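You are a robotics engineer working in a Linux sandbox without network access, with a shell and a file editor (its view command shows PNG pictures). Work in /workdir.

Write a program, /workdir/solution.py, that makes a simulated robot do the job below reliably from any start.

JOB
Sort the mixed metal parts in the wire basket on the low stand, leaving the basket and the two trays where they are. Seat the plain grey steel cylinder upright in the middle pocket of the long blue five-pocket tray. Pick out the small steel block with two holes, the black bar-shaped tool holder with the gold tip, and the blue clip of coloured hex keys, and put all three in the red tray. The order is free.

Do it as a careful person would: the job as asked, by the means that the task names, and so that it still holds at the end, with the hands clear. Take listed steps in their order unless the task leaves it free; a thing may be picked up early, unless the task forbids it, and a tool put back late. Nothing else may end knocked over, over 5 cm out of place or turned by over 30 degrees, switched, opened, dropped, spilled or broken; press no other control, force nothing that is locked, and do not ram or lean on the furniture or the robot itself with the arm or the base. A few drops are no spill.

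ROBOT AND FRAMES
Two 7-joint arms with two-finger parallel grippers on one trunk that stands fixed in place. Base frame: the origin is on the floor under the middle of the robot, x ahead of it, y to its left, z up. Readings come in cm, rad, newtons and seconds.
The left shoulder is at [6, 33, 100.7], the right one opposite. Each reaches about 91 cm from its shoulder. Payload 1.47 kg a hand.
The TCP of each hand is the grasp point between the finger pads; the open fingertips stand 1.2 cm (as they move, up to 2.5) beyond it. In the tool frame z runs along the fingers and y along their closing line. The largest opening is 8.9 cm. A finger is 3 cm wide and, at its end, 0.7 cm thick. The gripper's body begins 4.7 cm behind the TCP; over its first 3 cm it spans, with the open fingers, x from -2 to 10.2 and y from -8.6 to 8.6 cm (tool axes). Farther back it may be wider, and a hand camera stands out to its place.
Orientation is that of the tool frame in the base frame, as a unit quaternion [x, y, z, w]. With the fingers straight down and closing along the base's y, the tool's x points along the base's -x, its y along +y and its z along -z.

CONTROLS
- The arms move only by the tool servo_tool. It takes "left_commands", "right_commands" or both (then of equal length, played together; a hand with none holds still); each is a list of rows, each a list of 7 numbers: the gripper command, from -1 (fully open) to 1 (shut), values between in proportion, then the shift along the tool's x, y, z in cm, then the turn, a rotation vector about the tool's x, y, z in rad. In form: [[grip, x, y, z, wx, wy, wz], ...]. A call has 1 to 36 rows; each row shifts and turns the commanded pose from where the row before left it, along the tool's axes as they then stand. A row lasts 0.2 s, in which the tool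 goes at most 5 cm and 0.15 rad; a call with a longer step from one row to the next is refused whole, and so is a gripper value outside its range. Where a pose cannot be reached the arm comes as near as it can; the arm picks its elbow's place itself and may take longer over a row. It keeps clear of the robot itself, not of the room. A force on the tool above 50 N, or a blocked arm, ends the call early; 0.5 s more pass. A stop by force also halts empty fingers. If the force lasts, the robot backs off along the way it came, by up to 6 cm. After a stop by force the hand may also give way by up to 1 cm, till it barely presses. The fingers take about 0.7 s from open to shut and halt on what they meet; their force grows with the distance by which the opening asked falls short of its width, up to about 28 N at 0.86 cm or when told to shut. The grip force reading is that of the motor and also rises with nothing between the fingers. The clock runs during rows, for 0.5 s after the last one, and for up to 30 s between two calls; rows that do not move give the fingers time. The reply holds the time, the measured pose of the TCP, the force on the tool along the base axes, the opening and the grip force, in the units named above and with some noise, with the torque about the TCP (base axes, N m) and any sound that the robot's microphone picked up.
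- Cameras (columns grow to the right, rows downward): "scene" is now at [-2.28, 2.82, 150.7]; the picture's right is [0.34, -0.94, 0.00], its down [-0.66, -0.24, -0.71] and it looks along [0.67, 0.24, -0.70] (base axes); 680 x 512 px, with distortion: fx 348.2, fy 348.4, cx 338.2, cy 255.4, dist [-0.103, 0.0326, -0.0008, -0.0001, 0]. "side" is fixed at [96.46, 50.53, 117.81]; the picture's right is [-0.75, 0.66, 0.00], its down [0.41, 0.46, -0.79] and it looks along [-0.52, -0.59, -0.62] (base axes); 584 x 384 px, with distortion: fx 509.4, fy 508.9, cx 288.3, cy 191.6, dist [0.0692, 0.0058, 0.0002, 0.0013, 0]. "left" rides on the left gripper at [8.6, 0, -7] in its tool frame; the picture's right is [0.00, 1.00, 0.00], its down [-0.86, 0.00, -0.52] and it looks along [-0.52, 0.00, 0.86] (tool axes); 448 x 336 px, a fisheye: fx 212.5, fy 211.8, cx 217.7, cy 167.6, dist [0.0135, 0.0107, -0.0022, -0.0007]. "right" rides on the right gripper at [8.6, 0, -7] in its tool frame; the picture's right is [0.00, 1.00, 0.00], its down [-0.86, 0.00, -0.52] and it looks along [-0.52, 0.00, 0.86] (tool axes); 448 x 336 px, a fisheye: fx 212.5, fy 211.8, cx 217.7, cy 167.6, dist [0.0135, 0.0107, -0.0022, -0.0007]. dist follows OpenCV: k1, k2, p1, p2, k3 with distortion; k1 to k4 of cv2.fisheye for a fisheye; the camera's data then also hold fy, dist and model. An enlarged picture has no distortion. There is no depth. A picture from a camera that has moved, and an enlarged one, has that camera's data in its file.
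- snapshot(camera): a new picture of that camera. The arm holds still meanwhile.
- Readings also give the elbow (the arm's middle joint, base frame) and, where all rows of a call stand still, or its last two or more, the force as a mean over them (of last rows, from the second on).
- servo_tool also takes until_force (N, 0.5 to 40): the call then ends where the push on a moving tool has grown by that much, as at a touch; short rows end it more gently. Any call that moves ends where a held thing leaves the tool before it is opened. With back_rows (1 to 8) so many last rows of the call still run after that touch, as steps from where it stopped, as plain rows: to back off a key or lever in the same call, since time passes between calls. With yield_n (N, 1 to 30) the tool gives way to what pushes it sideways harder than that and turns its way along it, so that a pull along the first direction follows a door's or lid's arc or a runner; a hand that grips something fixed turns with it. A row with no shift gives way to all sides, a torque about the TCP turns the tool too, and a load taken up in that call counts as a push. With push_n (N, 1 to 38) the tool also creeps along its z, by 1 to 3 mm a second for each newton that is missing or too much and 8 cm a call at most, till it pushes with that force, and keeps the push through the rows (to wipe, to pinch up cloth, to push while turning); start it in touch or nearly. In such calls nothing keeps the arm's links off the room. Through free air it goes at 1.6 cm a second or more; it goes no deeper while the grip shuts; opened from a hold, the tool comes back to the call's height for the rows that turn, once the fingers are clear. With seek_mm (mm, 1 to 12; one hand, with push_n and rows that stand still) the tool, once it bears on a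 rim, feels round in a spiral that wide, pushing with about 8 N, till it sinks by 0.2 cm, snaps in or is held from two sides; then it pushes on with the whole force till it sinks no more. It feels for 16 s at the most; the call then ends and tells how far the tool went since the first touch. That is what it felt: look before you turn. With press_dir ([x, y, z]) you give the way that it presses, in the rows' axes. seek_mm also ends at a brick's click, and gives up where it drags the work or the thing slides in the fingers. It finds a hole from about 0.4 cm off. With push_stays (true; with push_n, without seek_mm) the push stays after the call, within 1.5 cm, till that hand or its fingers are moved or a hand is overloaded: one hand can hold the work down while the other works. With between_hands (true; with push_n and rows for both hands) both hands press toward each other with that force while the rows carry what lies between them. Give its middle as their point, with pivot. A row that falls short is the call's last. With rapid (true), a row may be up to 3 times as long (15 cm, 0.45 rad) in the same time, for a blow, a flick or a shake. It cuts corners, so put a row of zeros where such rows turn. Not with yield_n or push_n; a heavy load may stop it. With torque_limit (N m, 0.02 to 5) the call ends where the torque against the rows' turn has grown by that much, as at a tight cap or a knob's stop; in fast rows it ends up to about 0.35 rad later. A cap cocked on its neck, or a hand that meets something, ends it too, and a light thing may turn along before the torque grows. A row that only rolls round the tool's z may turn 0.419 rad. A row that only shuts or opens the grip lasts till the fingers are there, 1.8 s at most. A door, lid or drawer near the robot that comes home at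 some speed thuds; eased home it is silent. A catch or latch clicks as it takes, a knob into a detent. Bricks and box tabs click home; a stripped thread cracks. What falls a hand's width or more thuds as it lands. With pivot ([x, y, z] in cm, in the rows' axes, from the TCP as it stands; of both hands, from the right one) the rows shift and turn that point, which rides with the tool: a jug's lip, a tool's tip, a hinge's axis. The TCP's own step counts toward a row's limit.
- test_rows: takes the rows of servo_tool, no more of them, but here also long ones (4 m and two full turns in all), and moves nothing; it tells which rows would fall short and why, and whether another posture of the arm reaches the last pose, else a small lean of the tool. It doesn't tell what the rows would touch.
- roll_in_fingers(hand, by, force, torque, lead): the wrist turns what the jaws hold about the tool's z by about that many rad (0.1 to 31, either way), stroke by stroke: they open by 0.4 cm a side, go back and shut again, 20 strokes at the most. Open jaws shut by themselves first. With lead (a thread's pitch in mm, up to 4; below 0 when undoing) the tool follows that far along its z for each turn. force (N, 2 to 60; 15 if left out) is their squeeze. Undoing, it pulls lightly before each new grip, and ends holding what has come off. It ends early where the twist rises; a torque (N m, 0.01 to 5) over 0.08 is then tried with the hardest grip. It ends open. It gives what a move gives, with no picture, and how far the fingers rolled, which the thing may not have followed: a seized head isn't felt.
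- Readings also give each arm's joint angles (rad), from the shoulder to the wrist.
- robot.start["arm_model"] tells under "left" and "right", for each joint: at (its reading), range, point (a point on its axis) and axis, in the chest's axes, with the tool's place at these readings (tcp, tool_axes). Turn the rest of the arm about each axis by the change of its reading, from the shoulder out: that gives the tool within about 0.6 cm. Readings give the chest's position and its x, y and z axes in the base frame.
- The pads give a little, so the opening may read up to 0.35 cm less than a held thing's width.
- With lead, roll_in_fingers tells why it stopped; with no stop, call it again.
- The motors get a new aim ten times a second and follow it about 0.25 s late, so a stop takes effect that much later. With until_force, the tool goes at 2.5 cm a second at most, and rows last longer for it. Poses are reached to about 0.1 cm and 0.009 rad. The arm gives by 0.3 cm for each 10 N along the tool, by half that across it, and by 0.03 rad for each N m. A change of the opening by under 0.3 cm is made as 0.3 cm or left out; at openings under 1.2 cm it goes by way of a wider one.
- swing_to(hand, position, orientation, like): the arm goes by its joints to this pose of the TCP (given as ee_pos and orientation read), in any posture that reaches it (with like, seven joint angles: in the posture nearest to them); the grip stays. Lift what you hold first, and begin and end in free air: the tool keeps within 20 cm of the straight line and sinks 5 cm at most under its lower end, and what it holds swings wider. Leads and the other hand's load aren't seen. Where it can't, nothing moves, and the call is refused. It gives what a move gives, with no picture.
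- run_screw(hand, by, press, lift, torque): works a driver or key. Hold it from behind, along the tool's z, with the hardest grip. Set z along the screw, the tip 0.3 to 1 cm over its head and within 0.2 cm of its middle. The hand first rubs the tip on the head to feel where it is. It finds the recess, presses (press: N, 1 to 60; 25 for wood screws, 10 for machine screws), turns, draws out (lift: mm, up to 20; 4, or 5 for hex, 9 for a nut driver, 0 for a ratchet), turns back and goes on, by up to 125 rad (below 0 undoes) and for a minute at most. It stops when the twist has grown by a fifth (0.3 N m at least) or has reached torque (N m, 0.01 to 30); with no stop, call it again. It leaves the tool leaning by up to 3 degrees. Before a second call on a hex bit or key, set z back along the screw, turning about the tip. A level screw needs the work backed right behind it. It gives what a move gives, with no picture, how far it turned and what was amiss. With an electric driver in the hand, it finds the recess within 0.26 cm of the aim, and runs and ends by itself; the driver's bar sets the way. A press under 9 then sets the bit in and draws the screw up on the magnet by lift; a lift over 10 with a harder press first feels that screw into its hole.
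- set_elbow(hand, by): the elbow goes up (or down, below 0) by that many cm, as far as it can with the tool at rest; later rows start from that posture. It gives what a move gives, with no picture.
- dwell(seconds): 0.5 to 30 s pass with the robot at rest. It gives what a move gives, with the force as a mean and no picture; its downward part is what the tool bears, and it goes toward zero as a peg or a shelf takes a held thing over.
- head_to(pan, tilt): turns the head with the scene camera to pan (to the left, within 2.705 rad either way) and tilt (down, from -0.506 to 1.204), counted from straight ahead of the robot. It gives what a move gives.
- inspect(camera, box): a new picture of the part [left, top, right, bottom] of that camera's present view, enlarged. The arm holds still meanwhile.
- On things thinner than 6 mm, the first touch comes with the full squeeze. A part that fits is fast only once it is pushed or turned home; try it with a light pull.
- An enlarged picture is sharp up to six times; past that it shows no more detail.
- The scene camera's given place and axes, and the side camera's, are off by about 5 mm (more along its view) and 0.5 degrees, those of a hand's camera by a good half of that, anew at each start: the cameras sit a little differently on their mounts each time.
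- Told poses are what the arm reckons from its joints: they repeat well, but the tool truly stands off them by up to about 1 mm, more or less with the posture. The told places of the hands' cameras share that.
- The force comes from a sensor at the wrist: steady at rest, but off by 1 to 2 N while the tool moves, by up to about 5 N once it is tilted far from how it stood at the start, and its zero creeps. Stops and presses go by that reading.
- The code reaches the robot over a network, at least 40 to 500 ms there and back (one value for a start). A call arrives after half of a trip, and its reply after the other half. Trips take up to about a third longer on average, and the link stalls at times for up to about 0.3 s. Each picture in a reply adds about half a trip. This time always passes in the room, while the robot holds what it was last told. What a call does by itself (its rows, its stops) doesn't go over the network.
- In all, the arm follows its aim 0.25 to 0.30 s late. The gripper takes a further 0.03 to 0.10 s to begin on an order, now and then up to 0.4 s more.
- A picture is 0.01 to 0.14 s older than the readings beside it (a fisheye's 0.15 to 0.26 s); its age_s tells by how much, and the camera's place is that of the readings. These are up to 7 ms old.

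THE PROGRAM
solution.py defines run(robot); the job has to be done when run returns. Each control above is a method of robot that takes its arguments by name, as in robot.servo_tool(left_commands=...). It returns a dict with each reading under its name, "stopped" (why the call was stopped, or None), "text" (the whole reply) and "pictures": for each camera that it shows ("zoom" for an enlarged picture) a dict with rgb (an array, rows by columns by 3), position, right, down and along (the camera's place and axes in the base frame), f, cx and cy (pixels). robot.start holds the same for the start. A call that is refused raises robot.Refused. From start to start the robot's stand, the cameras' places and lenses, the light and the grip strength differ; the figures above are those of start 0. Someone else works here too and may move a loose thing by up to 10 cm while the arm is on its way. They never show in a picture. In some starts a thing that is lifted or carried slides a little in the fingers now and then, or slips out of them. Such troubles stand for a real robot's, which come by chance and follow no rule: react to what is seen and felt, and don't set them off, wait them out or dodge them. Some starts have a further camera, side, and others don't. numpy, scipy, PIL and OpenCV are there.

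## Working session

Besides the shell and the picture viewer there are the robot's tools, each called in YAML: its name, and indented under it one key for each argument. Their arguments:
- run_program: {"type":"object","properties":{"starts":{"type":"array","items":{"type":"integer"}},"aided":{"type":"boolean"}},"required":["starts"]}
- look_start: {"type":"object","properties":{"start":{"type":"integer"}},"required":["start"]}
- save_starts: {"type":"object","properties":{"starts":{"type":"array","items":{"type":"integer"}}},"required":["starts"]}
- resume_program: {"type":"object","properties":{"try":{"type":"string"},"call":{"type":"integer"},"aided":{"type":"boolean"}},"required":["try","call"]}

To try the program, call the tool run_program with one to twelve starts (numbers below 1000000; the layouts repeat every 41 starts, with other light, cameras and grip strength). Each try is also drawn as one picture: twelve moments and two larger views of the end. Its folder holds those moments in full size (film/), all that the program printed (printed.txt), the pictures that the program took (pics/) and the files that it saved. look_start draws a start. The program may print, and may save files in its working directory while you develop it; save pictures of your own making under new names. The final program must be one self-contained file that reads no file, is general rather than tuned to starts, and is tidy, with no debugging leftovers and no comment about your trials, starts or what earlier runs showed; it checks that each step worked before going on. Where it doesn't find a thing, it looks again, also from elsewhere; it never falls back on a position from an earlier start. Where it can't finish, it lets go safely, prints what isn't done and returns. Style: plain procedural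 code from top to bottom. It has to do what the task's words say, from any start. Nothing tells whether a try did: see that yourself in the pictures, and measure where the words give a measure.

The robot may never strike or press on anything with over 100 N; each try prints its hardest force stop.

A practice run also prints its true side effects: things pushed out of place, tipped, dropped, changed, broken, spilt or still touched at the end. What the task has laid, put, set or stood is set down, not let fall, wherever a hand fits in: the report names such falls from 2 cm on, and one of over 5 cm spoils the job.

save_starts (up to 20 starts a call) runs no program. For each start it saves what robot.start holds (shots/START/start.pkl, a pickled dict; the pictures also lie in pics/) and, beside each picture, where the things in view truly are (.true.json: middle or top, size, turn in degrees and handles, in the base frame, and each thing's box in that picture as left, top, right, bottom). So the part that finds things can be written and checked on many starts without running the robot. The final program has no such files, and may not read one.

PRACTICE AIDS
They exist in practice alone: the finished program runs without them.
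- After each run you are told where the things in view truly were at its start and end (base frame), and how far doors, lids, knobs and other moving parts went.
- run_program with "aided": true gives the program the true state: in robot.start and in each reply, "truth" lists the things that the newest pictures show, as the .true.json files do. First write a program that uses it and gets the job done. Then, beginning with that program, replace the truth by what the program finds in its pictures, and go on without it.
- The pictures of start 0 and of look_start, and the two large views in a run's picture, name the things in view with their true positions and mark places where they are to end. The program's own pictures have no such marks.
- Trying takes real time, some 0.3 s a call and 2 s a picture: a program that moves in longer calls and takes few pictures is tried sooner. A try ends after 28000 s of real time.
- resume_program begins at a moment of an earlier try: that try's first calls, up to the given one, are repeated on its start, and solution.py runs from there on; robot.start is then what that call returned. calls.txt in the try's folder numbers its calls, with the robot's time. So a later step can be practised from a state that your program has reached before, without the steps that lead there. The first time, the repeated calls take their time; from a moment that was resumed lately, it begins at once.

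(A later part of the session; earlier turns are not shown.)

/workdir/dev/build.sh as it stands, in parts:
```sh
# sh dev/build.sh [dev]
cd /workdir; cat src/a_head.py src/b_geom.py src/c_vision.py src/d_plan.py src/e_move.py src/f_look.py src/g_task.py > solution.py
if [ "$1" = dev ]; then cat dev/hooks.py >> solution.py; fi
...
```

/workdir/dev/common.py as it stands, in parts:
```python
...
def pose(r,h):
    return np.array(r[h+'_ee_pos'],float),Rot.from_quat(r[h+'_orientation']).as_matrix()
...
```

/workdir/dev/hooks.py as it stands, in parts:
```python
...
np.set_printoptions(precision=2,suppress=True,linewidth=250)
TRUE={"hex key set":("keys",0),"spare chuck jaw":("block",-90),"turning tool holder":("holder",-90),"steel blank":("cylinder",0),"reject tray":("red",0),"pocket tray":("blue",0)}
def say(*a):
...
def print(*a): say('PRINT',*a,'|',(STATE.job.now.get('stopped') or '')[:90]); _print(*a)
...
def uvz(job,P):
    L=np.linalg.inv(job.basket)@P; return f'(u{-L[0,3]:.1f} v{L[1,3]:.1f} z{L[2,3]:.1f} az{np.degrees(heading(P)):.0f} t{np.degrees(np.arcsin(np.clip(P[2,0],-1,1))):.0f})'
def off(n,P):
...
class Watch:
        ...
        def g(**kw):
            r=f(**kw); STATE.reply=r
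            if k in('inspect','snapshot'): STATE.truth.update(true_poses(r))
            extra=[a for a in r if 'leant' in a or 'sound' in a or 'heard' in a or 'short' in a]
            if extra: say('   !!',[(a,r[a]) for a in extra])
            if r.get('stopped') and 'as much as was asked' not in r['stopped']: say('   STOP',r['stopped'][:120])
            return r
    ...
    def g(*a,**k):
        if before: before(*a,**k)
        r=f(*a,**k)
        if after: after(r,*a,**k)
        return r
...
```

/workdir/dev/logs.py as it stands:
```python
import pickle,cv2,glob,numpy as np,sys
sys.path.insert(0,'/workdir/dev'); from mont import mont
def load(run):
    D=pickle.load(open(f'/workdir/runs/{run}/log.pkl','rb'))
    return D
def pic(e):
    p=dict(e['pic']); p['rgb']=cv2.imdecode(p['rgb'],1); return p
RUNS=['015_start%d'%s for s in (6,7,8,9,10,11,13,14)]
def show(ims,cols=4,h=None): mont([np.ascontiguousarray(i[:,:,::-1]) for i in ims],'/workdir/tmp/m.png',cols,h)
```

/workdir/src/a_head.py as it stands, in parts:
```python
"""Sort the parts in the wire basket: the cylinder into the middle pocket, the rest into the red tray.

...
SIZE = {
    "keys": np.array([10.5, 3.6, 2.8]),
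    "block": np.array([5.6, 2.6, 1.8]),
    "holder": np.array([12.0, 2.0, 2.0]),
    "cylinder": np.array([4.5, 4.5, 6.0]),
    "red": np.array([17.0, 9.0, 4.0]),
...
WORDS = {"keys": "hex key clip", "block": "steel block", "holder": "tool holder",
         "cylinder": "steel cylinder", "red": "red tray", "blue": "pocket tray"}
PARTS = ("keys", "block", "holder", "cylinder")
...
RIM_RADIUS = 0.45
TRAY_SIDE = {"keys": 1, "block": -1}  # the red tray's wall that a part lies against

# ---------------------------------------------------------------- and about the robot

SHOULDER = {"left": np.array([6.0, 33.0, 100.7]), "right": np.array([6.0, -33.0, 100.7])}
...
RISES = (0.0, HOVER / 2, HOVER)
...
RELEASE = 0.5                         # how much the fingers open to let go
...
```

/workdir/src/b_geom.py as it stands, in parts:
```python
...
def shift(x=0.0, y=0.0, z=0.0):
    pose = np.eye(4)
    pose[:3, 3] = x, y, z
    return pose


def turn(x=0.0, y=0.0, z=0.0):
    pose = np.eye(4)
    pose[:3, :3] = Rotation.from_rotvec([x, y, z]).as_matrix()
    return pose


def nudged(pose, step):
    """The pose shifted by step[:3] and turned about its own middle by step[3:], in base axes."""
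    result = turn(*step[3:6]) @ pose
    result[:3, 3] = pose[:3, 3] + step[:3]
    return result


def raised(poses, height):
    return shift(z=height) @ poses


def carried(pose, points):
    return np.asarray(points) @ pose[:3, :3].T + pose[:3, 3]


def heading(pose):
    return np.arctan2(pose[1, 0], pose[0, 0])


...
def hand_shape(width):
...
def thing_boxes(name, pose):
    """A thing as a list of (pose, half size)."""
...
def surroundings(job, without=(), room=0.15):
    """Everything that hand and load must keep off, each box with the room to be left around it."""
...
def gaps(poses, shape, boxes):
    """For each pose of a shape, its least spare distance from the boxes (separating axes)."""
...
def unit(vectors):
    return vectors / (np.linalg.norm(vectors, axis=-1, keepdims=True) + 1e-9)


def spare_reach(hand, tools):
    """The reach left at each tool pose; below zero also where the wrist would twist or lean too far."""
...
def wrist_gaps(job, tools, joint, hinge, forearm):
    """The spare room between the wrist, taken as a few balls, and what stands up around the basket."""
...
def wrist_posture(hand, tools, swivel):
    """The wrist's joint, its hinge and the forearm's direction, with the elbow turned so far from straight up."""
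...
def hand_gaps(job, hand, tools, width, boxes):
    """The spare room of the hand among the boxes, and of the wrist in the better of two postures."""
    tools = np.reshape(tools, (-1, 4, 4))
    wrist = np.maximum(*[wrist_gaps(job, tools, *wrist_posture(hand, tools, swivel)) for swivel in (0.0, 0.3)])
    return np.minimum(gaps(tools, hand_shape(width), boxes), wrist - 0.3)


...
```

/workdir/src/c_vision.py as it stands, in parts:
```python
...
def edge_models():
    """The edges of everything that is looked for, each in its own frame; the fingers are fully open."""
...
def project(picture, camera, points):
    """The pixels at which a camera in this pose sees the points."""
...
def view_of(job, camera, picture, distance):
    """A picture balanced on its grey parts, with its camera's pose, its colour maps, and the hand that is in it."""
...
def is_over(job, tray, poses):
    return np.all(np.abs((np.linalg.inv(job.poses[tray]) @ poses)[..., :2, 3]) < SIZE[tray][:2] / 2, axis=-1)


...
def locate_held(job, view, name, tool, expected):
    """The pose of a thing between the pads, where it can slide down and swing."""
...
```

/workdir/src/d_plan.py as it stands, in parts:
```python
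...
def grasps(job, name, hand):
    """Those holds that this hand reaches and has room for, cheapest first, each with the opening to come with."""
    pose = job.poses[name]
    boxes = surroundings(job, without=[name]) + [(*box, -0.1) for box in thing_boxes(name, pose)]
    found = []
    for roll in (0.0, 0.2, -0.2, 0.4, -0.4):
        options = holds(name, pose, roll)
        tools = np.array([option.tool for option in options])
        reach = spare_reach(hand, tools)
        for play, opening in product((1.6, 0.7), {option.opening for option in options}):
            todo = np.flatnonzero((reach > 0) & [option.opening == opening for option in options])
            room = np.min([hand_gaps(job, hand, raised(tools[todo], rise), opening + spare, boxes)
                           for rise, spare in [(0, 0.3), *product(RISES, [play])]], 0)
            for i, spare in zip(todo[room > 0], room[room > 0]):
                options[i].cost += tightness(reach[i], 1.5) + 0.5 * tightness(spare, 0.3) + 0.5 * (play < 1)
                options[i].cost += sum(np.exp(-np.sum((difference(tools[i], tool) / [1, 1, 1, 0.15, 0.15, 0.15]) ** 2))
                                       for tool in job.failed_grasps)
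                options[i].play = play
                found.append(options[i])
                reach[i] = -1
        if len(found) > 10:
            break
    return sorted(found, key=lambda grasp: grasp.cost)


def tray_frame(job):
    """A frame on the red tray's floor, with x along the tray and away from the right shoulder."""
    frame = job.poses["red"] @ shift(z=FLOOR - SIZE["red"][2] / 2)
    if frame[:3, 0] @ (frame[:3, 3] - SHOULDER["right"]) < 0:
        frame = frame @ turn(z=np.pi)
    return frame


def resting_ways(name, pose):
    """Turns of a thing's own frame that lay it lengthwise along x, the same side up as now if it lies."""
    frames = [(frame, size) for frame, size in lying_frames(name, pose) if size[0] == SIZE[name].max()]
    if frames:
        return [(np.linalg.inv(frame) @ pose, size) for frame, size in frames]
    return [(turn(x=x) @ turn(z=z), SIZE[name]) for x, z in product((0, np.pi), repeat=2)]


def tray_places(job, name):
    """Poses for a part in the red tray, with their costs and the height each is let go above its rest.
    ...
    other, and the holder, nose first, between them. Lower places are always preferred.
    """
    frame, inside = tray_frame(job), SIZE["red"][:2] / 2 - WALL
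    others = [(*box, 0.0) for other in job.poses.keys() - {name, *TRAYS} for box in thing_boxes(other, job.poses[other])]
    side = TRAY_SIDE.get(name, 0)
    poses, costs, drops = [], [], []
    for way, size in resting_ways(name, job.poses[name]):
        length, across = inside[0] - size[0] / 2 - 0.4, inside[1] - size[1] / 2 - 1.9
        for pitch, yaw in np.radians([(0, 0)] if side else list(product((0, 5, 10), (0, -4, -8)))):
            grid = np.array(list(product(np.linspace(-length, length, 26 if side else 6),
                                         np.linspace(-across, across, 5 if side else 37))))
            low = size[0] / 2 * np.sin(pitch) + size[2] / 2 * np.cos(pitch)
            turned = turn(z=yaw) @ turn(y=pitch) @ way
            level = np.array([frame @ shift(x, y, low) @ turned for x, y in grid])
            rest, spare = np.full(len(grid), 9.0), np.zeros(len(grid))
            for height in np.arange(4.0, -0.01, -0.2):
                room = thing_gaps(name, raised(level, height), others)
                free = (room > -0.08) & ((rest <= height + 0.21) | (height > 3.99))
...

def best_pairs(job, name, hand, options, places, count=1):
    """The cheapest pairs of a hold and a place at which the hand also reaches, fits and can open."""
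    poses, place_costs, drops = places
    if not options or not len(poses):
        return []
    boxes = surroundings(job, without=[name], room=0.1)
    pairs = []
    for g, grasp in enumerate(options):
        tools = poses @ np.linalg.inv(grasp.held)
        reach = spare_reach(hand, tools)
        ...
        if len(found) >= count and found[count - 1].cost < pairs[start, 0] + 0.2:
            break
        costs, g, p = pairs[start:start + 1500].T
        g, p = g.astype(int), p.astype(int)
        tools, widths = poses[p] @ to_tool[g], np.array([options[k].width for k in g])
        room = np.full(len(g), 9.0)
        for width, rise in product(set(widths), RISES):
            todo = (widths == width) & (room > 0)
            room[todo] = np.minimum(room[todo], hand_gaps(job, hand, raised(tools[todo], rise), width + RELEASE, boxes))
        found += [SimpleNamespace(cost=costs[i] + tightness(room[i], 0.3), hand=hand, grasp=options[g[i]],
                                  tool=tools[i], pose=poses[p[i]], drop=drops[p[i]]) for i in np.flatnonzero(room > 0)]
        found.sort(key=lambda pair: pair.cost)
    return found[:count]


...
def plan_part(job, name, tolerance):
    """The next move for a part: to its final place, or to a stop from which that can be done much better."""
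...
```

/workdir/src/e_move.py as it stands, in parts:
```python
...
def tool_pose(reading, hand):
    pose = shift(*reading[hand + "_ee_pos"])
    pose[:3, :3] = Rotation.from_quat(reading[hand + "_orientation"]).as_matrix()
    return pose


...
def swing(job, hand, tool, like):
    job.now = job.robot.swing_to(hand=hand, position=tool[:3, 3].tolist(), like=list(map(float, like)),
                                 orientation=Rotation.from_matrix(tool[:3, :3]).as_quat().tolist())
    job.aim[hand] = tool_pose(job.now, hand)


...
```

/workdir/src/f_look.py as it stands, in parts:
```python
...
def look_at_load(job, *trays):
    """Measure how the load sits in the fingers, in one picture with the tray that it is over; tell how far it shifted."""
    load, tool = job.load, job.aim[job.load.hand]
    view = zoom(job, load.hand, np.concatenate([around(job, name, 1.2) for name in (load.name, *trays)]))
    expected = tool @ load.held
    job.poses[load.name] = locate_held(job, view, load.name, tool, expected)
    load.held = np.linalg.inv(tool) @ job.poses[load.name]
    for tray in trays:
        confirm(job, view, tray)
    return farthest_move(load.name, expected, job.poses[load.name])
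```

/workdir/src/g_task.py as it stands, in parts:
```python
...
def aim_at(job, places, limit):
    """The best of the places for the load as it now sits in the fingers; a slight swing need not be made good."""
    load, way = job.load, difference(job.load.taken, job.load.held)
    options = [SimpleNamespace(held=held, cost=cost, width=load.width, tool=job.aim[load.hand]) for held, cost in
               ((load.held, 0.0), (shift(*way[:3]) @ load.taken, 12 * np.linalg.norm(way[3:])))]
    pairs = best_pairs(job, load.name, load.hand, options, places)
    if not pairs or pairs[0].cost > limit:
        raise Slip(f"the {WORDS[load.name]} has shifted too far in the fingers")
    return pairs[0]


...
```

View /workdir/tmp/m.png

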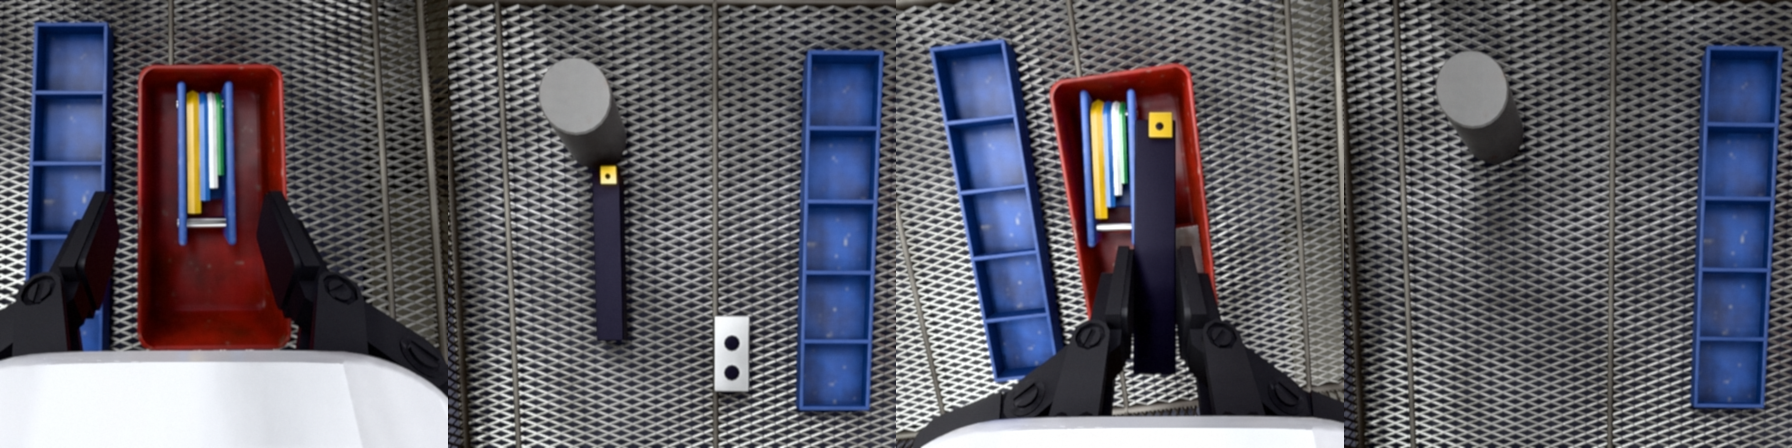

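```bash
cd /workdir; cat > dev/vis.py <<'E'
"""offline harness"""
import sys,time; sys.path.insert(0,'/workdir/dev')
from logs import *
for f in ('a_head','b_geom','c_vision','d_plan','e_move','f_look','g_task'): exec(compile(open(f'/workdir/src/{f}.py').read(),f'/workdir/src/{f}.py','exec'))
np.set_printoptions(precision=2,suppress=True,linewidth=200)
TRUE={"hex key set":("keys",0),"spare chuck jaw":("block",-90),"turning tool holder":("holder",-90),"steel blank":("cylinder",0),"reject tray":("red",0),"pocket tray":("blue",0)}
def truth(e):
    out={}; tilt={}
    T=e['truth'] or []; T=T['things'] if isinstance(T,dict) else T
    for t in T:
        if t['name'] in TRUE:
            n,a=TRUE[t['name']]; P=shift(*t['centre'])@turn(z=np.radians(t['yaw']+a))
            if n=='holder': P=P@shift(-.1,0,-.15)
            out[n]=P; tilt[n]=t['tilt']
    return out,tilt
EDGES=edge_models()
STANDS=((66.96,3.07),(74.03,-4.0),(74.03,3.07),(70.495,-0.465))
def true_basket(D):
    e=[e for e in D['log'] if e['tag']=='survey'][0]; k=truth(e)[0]['blue'][:2,3]
    c=min(STANDS,key=lambda c:np.hypot(*(k-c))); return shift(*c,53.8)@turn(z=-np.pi/4)
def new_job(D):
    return SimpleNamespace(edges=EDGES,poses={},mounts={},aim={},now=None,basket=true_basket(D),load=None)
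def job_at(D,i):
    e=D['log'][i]; st=dict(D['start'],pictures=D['lens'])
    return SimpleNamespace(edges=EDGES,poses=dict(e['poses']),mounts=e['mounts'],aim=e['aim'],now=e['now'],basket=e['basket'],load=e['load'] and SimpleNamespace(**e['load']),
        robot=SimpleNamespace(start=st),failed_grasps=[],tries=Counter(),stops=Counter(),slides=Counter())
def view(job,e):
    job.now=e['now']; job.aim=e.get('aim') or {h:tool_pose(e['now'],h) for h in SHOULDER}
    p=pic(e); return view_of(job,e['hand'],p,p['position'][2]-53.8 if e['hand']!='scene' else 115)
def uvz(job,P):
    L=np.linalg.inv(job.basket)@P; return f'(u{-L[0,3]:.1f} v{L[1,3]:.1f} z{L[2,3]:.1f} az{np.degrees(heading(P)):.0f} t{np.degrees(np.arcsin(np.clip(P[2,0],-1,1))):.0f})'
def draw(job,v,poses,zoom=2,crop=None):
    im=cv2.resize(np.clip(v.rgb*255,0,255).astype(np.uint8),None,fx=zoom,fy=zoom,interpolation=cv2.INTER_CUBIC); allp=[]
    for n,P in poses.items():
        pts,nor,_,_=job.edges[n.rstrip('_')]; pts,nor=carried(P,pts),nor@P[:3,:3].T
        fr=np.sum(nor[:,:2]*unit(pts-v.pose[:3,3])[:,None],-1)<0; b=np.sum(nor[:,0]*nor[:,1],-1)
        seen=(fr[:,0]!=fr[:,1])|(fr.all(1)&((b<.5)|(b>.999)))
        px=(project(v.picture,v.pose,pts[seen])+.5)*zoom-.5; allp.append(px)
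        for x,y in px:
            if abs(x)<9999 and abs(y)<9999: cv2.circle(im,(int(round(x)),int(round(y))),0 if zoom<4 else 1,(255,0,255) if n[-1]=='_' else (0,255,0),-1)
    if crop:
        px=np.concatenate(allp); a=np.maximum(px.min(0)-crop*zoom,0).astype(int); b=(px.max(0)+crop*zoom).astype(int); im=im[a[1]:b[1],a[0]:b[0]]
    return im
E
cat > tmp/a.py <<'E'
exec(open('/workdir/dev/vis.py').read())
D=load('017_start18'); job=job_at(D,46); held=job.load.held; F=tray_frame(job)
print('keys',(np.linalg.inv(F)@job.poses['keys'])[:3,3],'held',held[:3,3])
way=resting_ways('block',job.poses['block'])
for w,size in way:
  for drop in (0,.6,1.2):
    for x in np.arange(-5.4,-3.3,.3):
        P=F@shift(x,-1.0,.9+drop)@w; T=P@np.linalg.inv(held)
        if spare_reach('right',T)[0]<-5: continue
        bx=lambda names:[(*b,.1) for n in names for b in thing_boxes(n,job.poses[n])]
        hs=hand_shape(3.1); TT=np.array([raised(T,r) for r in RISES])
        wr=np.maximum(*[wrist_gaps(job,TT,*wrist_posture('right',TT,s)) for s in (0,.3)])-.3
        print(drop,'x%.1f'%x,'reach %.2f'%spare_reach('right',T)[0],'keys %.2f'%gaps(TT,hs,bx(['keys'])).min(),'red',np.array([gaps(TT,hs,[b]).min() for b in bx(['red'])]),'basket %.2f'%gaps(TT,hs,surroundings(job,without=list(SIZE))).min(),'wrist',wr)
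E
python3 tmp/a.py
```

```text
keys [2.39 2.41 1.4 ] held [-0.64 -0.18  2.33]
0 x-5.4 reach 0.18 keys 0.41 red [ 0.23  1.15 -0.03  9.    0.26] basket 0.53 wrist [-0.43  0.4   1.36]
0 x-5.1 reach -0.06 keys 0.11 red [ 0.23  1.15 -0.03  9.    0.53] basket 0.53 wrist [-0.16  0.63  1.18]
0 x-4.8 reach -0.31 keys -0.19 red [ 0.23  1.15 -0.03  9.    0.8 ] basket 0.53 wrist [-0.24  0.65  0.99]
0 x-4.5 reach -0.55 keys -0.49 red [ 0.23  1.15 -0.03  9.    1.06] basket 0.53 wrist [-0.27  0.36  0.78]
0 x-4.2 reach -0.79 keys -0.56 red [ 0.23  1.15 -0.03  9.    1.33] basket 0.53 wrist [-0.3  -0.02  0.56]
0 x-3.9 reach -1.04 keys -0.56 red [ 0.23  1.15 -0.03  9.    1.61] basket 0.53 wrist [-0.33 -0.5   0.31]
0 x-3.6 reach -1.28 keys -0.56 red [ 0.23  1.15 -0.03  9.    1.91] basket 0.53 wrist [-0.36 -0.53  0.03]
0 x-3.3 reach -1.53 keys -0.73 red [ 0.23  1.15 -0.03  9.    2.21] basket 0.53 wrist [-0.39 -0.56 -0.36]
0.6 x-5.4 reach 0.40 keys 0.41 red [ 0.83  1.75 -0.03  9.    0.53] basket 0.64 wrist [-0.29  0.76  1.43]
0.6 x-5.1 reach 0.16 keys 0.11 red [ 0.83  1.75 -0.03  9.    0.8 ] basket 0.94 wrist [-0.03  0.98  1.25]
0.6 x-4.8 reach -0.09 keys -0.19 red [ 0.83  1.75 -0.03  9.    1.07] basket 1.13 wrist [0.05 0.77 1.06]
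0.6 x-4.5 reach -0.33 keys -0.49 red [ 0.83  1.75 -0.03  9.    1.34] basket 1.13 wrist [-0.32  0.51  0.87]
0.6 x-4.2 reach -0.58 keys -0.56 red [ 0.83  1.75 -0.03  9.    1.6 ] basket 1.13 wrist [-0.35  0.22  0.66]
0.6 x-3.9 reach -0.82 keys -0.56 red [ 0.83  1.75 -0.03  9.    1.87] basket 1.13 wrist [-0.38 -0.19  0.43]
0.6 x-3.6 reach -1.07 keys -0.56 red [ 0.83  1.75 -0.03  9.    2.14] basket 1.13 wrist [-0.41 -0.58  0.18]
0.6 x-3.3 reach -1.31 keys -0.56 red [ 0.83  1.75 -0.03  9.    2.41] basket 1.13 wrist [-0.44 -0.61 -0.13]
1.2 x-5.4 reach 0.62 keys 0.41 red [ 1.43  1.83 -0.03  9.    0.81] basket 0.64 wrist [-0.08  1.16  1.55]
1.2 x-5.1 reach 0.37 keys 0.11 red [ 1.43  1.83 -0.03  9.    1.07] basket 0.94 wrist [0.16 1.08 1.38]
1.2 x-4.8 reach 0.13 keys -0.02 red [ 1.43  1.83 -0.03  9.    1.34] basket 1.24 wrist [0.36 0.87 1.19]
1.2 x-4.5 reach -0.12 keys -0.16 red [ 1.43  1.83 -0.03  9.    1.61] basket 1.54 wrist [-0.15  0.63  1.01]
1.2 x-4.2 reach -0.36 keys -0.29 red [ 1.43  1.83 -0.03  9.    1.88] basket 1.73 wrist [-0.4   0.37  0.81]
1.2 x-3.9 reach -0.61 keys -0.43 red [ 1.43  1.83 -0.03  9.    2.14] basket 1.73 wrist [-0.43  0.07  0.59]
1.2 x-3.6 reach -0.85 keys -0.56 red [ 1.43  1.83 -0.03  9.    2.41] basket 1.73 wrist [-0.46 -0.42  0.36]
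1.2 x-3.3 reach -1.10 keys -0.56 red [ 1.43  1.83 -0.03  9.    2.68] basket 1.73 wrist [-0.49 -0.65  0.1 ]
```

```bash
cd /workdir; python3 - <<'E'
s=open('src/d_plan.py').read()
s=s.replace('''        for pitch, yaw in np.radians([(0, 0)] if side else list(product((0, 5, 10), (0, -4, -8)))):
''','''        for pitch, yaw in np.radians(list(product(*TRAY_TURNS[name]))):
''')
s=s.replace('''def best_pairs(job, name, hand, options, places, count=1):
    """The cheapest pairs of a hold and a place at which the hand also reaches, fits and can open."""''','''def best_pairs(job, name, hand, options, places, count=1, slack=0.0):
    """The cheapest pairs of a hold and a place at which the hand reaches, fits and can open, with margins less slack."""''')
s=s.replace('''        reach = spare_reach(hand, tools)
        swing =''','''        reach = spare_reach(hand, tools) + slack
        swing =''')
s=s.replace('''            room[todo] = np.minimum(room[todo], hand_gaps(job, hand, raised(tools[todo], rise), width + RELEASE, boxes))
''','''            spare = hand_gaps(job, hand, raised(tools[todo], rise), width + RELEASE, boxes) + slack
            room[todo] = np.minimum(room[todo], spare)
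''')
open('src/d_plan.py','w').write(s)
s=open('src/a_head.py').read()
s=s.replace('''TRAY_SIDE = {"keys": 1, "block": -1}  # the red tray's wall that a part lies against
''','''TRAY_SIDE = {"keys": 1, "block": -1}  # the red tray's wall that a part lies against
TRAY_TURNS = {"keys": ([0], [0]), "block": ([0], [0, 5, -5]), "holder": ([0, 5, 10], [0, -4, -8])}  # pitch, yaw in degrees
''')
open('src/a_head.py','w').write(s)
s=open('src/g_task.py').read()
s=s.replace("pairs = best_pairs(job, load.name, load.hand, options, places)","pairs = best_pairs(job, load.name, load.hand, options, places, slack=0.15)")
open('src/g_task.py','w').write(s)
s=open('src/f_look.py').read()
s=s.replace('''    job.poses[load.name] = locate_held(job, view, load.name, tool, expected)
''','''    pose = locate_held(job, view, load.name, tool, expected)
    # The pads keep the load in their middle, so what it seems to be off sideways is the camera's error.
    centring = shift(*(tool[:3, 1] * (tool[:3, 1] @ (expected - pose)[:3, 3])))
    job.poses[load.name], view.pose = centring @ pose, centring @ view.pose
''')
open('src/f_look.py','w').write(s)
E
cat > dev/mc_tray.py <<'E'
exec(open('/workdir/dev/vis.py').read())
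ST={'A':(66.96,3.07),'B':(74.03,-4.0),'C':(74.03,3.07),'D':(70.495,-.465)}
START=pickle.load(open('/workdir/shots/2/start.pkl','rb'))
def mk(s):
    B=shift(*ST[s],53.8)@turn(z=np.radians(-45))
    def P(u,v,n,alongv): return B@shift(-u,v,SIZE[n][2]/2)@turn(z=np.pi/2*alongv)
    return SimpleNamespace(robot=SimpleNamespace(start=START),basket=B,failed_grasps=[],load=None,aim={},poses=dict(keys=P(7.04,5.97,'keys',0),blue=P(-.93,.41,'blue',1),red=P(-10.8,.5,'red',1),block=P(6.97,-8.03,'block',1),cylinder=P(16.97,8,'cylinder',0),holder=P(15.98,-1.0,'holder',1)))
rng=np.random.default_rng(1)
def jit(P,s,a): return nudged(P,np.r_[rng.normal(0,s,2),0,0,0,rng.normal(0,np.radians(a))])
def where(job,pair):
    L=np.linalg.inv(tray_frame(job))@pair.pose; return f'{pair.cost:5.2f} {L[:3,3]} yaw{(np.degrees(heading(L))+90)%180-90:.0f} t{np.degrees(np.arcsin(pair.tool[2,0])):.0f} d{pair.drop}'
if __name__=='__main__':
 for s in sys.argv[1]:
  for name in sys.argv[2].split(','):
   for k in range(int(sys.argv[3])):
    job=mk(s); job.basket=jit(job.basket,.2,.3); job.poses['red']=jit(job.poses['red'],.2,.7); F=tray_frame(job)
    if name!='keys': job.poses['keys']=jit(F@shift(rng.uniform(2.3,2.6) if s in'BC' else 2.8,2.35,1.4),.07,.7)
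    if name=='holder': job.poses['block']=jit(F@shift(-4.85,-2.85,.9),.07,.7)
    t0=time.time(); line=f'{s} {name} '
    for r in range(3):
        pair,stops=plan_part(job,name,.7*(r+1)**2)
        if stops is None: break
        job.poses[name]=jit(pair.pose,.2,1); line+='relay '
    line+=where(job,pair); g=pair.grasp; tool=pair.tool; job.aim[pair.hand]=tool
    held=shift(*(tool[:3,:3].T@(unit(tool[:3,0]*[1,1,0])*rng.normal(0,.15))))@g.held
    job.load=SimpleNamespace(name=name,hand=pair.hand,held=held,taken=g.held,width=g.width)
    E=jit(job.poses['red'],.15,.4)@np.linalg.inv(job.poses['red'])
    for n in ('red','keys','block'):
        if n!=name and is_over(job,'red',job.poses[n]) or n=='red': job.poses[n]=jit(E@job.poses[n],.04,.3)
    try: line+=' -> '+where(job,aim_at(job,tray_places(job,name),99))
    except Trouble: line+=' -> NONE'
    print(line,'%.0fs'%(time.time()-t0),flush=True)
E
export OMP_NUM_THREADS=1; (python3 dev/mc_tray.py C block,keys 14 > tmp/o1.txt 2>&1; python3 dev/mc_tray.py B block 10 >> tmp/o1.txt 2>&1 ) & python3 dev/mc_tray.py CB holder 10 > tmp/o2.txt 2>&1; wait; cat tmp/o1.txt tmp/o2.txt
```

```text
C block relay  0.45 [-5.  -1.   0.9] yaw-5 t27 d0.0 -> -0.99 [-5.  -1.   0.9] yaw-5 t27 d0.0 4s
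C block relay  0.42 [-5.  -1.   0.9] yaw0 t27 d0.0 -> -1.05 [-5.  -1.   0.9] yaw-5 t27 d0.0 4s
C block relay  1.71 [-5.  -1.   1.5] yaw-5 t27 d0.6 -> -0.77 [-5.  -1.   0.9] yaw-5 t27 d0.0 4s
C block relay  0.95 [-5.  -1.   0.9] yaw-5 t23 d0.0 -> -0.76 [-5.  -1.   0.9] yaw-5 t23 d0.0 4s
C block relay  1.66 [-5.  -1.   1.5] yaw-5 t27 d0.6 -> -0.71 [-4.6 -1.   0.9] yaw-5 t27 d0.0 4s
C block relay  1.60 [-5.  -1.   1.5] yaw-5 t27 d0.6 -> -0.26 [-4.6 -1.   0.9] yaw-5 t27 d0.0 4s
C block relay  0.84 [-5.  -1.   0.9] yaw-5 t23 d0.0 -> -0.13 [-5.  -1.   0.9] yaw-5 t23 d0.0 4s
C block relay  0.66 [-5.  -1.   0.9] yaw-5 t27 d0.0 -> -0.99 [-5.  -1.   0.9] yaw-5 t27 d0.0 4s
C block relay  0.40 [-5.  -1.   0.9] yaw-5 t27 d0.0 -> -1.07 [-5.  -1.   0.9] yaw-5 t27 d0.0 4s
C block relay  0.90 [-5.  -1.   0.9] yaw-5 t23 d0.0 -> -0.68 [-5.  -1.   0.9] yaw-5 t23 d0.0 4s
C block relay  0.81 [-5.  -1.   0.9] yaw-5 t23 d0.0 -> -0.85 [-5.  -1.   0.9] yaw-5 t23 d0.0 4s
C block relay  0.97 [-5.  -1.   0.9] yaw-5 t23 d0.0 -> -0.53 [-5.  -1.   0.9] yaw-5 t23 d0.0 4s
C block relay  0.44 [-5.  -1.   0.9] yaw-5 t27 d0.0 ->  0.93 [-5.  -1.   1.5] yaw0 t27 d0.6 4s
C block relay  0.85 [-5.  -1.   0.9] yaw-5 t27 d0.0 -> -1.06 [-5.  -1.   0.9] yaw-5 t27 d0.0 4s
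C keys relay  0.98 [2.55 0.5  1.4 ] yaw-0 t35 d0.0 -> -0.87 [2.55 0.5  1.4 ] yaw-0 t35 d0.0 5s
C keys relay  0.87 [2.55 0.5  1.4 ] yaw0 t35 d0.0 -> -0.94 [2.55 0.5  1.4 ] yaw0 t35 d0.0 5s
C keys relay  2.78 [1.73 0.5  1.4 ] yaw0 t31 d0.0 ->  1.05 [1.73 0.5  1.4 ] yaw0 t31 d0.0 4s
C keys relay  1.20 [2.55 0.5  1.4 ] yaw0 t35 d0.0 -> -0.83 [2.55 0.5  1.4 ] yaw0 t35 d0.0 4s
C keys relay  2.19 [2.55 0.5  2.  ] yaw0 t35 d0.6 -> -0.74 [2.55 0.5  1.4 ] yaw0 t35 d0.0 4s
C keys relay  0.91 [2.55 0.5  1.4 ] yaw0 t35 d0.0 -> -0.23 [2.35 0.5  1.4 ] yaw0 t35 d0.0 4s
C keys relay  1.32 [2.35 0.5  1.4 ] yaw0 t35 d0.0 -> -0.70 [2.55 0.5  1.4 ] yaw0 t35 d0.0 4s
C keys relay  1.34 [2.55 0.5  1.4 ] yaw0 t35 d0.0 -> -0.78 [2.55 0.5  1.4 ] yaw0 t35 d0.0 4s
C keys relay  1.28 [2.35 0.5  1.4 ] yaw0 t35 d0.0 ->  0.13 [2.14 0.5  1.4 ] yaw0 t35 d0.0 4s
C keys relay  1.30 [2.55 0.5  1.4 ] yaw0 t35 d0.0 -> -0.84 [2.55 0.5  1.4 ] yaw0 t35 d0.0 4s
C keys relay  3.86 [1.12 0.5  1.4 ] yaw0 t31 d0.0 ->  2.61 [0.92 0.5  1.4 ] yaw0 t31 d0.0 4s
C keys relay  0.92 [2.55 0.5  1.4 ] yaw0 t35 d0.0 -> -0.53 [2.55 0.5  1.4 ] yaw0 t35 d0.0 4s
C keys relay  1.54 [2.55 0.5  1.4 ] yaw0 t35 d0.0 ->  0.24 [2.14 0.5  1.4 ] yaw0 t35 d0.0 4s
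C keys relay  1.23 [2.55 0.25 1.4 ] yaw-0 t35 d0.0 -> -0.98 [2.55 0.5  1.4 ] yaw-0 t35 d0.0 4s
B block relay -0.02 [-5.  -1.   0.9] yaw-5 t19 d0.0 -> -1.07 [-5.  -1.   0.9] yaw-5 t19 d0.0 4s
B block relay -0.18 [-5.  -1.   0.9] yaw0 t23 d0.0 -> -1.20 [-5.  -1.   0.9] yaw0 t23 d0.0 4s
B block relay  0.38 [-5.  -1.   0.9] yaw-5 t19 d0.0 -> -0.75 [-5.  -1.   0.9] yaw-5 t19 d0.0 4s
B block relay  0.03 [-5.  -1.   0.9] yaw-5 t19 d0.0 -> -1.08 [-5.  -1.   0.9] yaw-5 t19 d0.0 4s
B block relay -0.06 [-5.  -1.   0.9] yaw0 t23 d0.0 -> -1.16 [-5.  -1.   0.9] yaw0 t23 d0.0 4s
B block relay  0.25 [-5.  -1.   0.9] yaw-5 t19 d0.0 -> -0.87 [-5.  -1.   0.9] yaw-5 t19 d0.0 4s
B block relay -0.02 [-5.  -1.   0.9] yaw-5 t19 d0.0 -> -0.46 [-5.  -1.   0.9] yaw-5 t19 d0.0 4s
B block relay  0.09 [-5.  -1.   0.9] yaw-5 t19 d0.0 -> -1.09 [-5.  -1.   0.9] yaw-5 t19 d0.0 4s
B block relay -0.03 [-5.  -1.   0.9] yaw-5 t19 d0.0 -> -0.86 [-4.6 -1.   0.9] yaw-5 t19 d0.0 4s
B block relay  0.00 [-5.  -1.   0.9] yaw-5 t19 d0.0 -> -1.13 [-5.  -1.   0.9] yaw0 t19 d0.0 4s
C holder relay  3.11 [-1.8  -0.51  2.03] yaw0 t25 d0.0 ->  1.22 [-1.8  -0.58  2.03] yaw-4 t25 d0.0 10s
C holder relay  3.17 [-1.8  -0.65  2.03] yaw-4 t25 d0.0 ->  1.23 [-1.8  -0.58  2.03] yaw0 t25 d0.0 10s
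C holder  3.68 [-1.8  -0.51  2.03] yaw-4 t21 d0.0 ->  1.55 [-1.8  -0.58  2.03] yaw-8 t21 d0.0 6s
C holder relay  2.92 [-1.8  -0.65  2.03] yaw-4 t25 d0.0 ->  0.79 [-1.8  -0.58  2.03] yaw-4 t25 d0.0 11s
C holder relay  3.19 [-1.8  -0.51  2.03] yaw-4 t25 d0.0 ->  1.23 [-1.8  -0.51  2.03] yaw-4 t25 d0.0 11s
C holder relay  2.94 [-1.8  -0.51  2.03] yaw-4 t25 d0.0 ->  0.91 [-1.8  -0.51  2.03] yaw-4 t25 d0.0 12s
C holder relay  3.08 [-1.8  -0.51  2.03] yaw0 t25 d0.0 ->  1.18 [-1.8  -0.58  2.03] yaw0 t25 d0.0 11s
C holder relay  3.23 [-1.8  -0.65  2.03] yaw-4 t25 d0.0 ->  1.23 [-1.8  -0.65  2.03] yaw-4 t25 d0.0 11s
C holder  3.28 [-1.8  -0.51  2.03] yaw-8 t21 d0.0 ->  1.10 [-1.8  -0.51  2.03] yaw-4 t21 d0.0 6s
C holder  3.58 [-1.8  -0.58  2.03] yaw-8 t21 d0.0 ->  1.47 [-1.8  -0.58  2.03] yaw-4 t21 d0.0 6s
B holder  2.56 [-1.8  -0.51  2.03] yaw0 t17 d0.0 ->  0.84 [-1.8  -0.43  2.03] yaw0 t17 d0.0 6s
B holder  2.59 [-1.8  -0.51  2.03] yaw-4 t17 d0.0 ->  0.82 [-1.8  -0.51  2.03] yaw0 t17 d0.0 6s
B holder  2.58 [-1.8  -0.43  2.03] yaw-4 t17 d0.0 ->  0.84 [-1.8  -0.36  2.03] yaw-4 t17 d0.0 6s
B holder  2.95 [-1.8  -0.51  2.03] yaw0 t17 d0.0 ->  2.48 [-1.8  -0.58  2.43] yaw0 t17 d0.0 6s
B holder  2.90 [-1.8  -0.43  2.03] yaw0 t17 d0.0 ->  1.02 [-1.8  -0.58  2.03] yaw0 t17 d0.0 6s
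B holder  2.70 [-1.8  -0.51  2.03] yaw0 t17 d0.0 ->  0.96 [-1.8  -0.51  2.03] yaw0 t17 d0.0 6s
B holder  2.91 [-1.8  -0.43  2.03] yaw0 t17 d0.0 ->  1.18 [-1.8  -0.51  2.03] yaw0 t17 d0.0 6s
B holder  2.96 [-1.8  -0.51  2.03] yaw0 t17 d0.0 ->  1.24 [-1.8  -0.51  2.03] yaw0 t17 d0.0 6s
B holder  2.97 [-1.8  -0.58  2.03] yaw0 t21 d0.0 ->  1.15 [-1.8  -0.65  2.03] yaw0 t21 d0.0 6s
B holder  2.86 [-1.8  -0.43  2.03] yaw0 t17 d0.0 ->  1.08 [-1.8  -0.51  2.03] yaw0 t17 d0.0 6s
```

```bash
cd /workdir && ls && wc -l src/* dev/*
```

```text
dev
pics
runs
shots
solution.py
src
start0
tmp
    76 src/a_head.py
   269 src/b_geom.py
   295 src/c_vision.py
   258 src/d_plan.py
   140 src/e_move.py
   134 src/f_look.py
   214 src/g_task.py
     4 dev/build.sh
     1 dev/build_aided.sh
    54 dev/common.py
    38 dev/e1.py
    35 dev/e2.py
    80 dev/e3.py
    44 dev/e4.py
    57 dev/e5.py
    25 dev/e6.py
    15 dev/e7.py
    19 dev/e8.py
    31 dev/exp.py
    10 dev/fk.py
    20 dev/grid.py
    77 dev/hooks.py
     9 dev/logs.py
    32 dev/mc_tray.py
    10 dev/mont.py
    37 dev/offline.py
     6 dev/see.py
   102 dev/stub.py
    13 dev/summ.py
    22 dev/t_confirm.py
    25 dev/t_load.py
    23 dev/t_survey.py
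    32 dev/tri.py
    30 dev/truemount.py
    43 dev/vis.py
  2280 total
```

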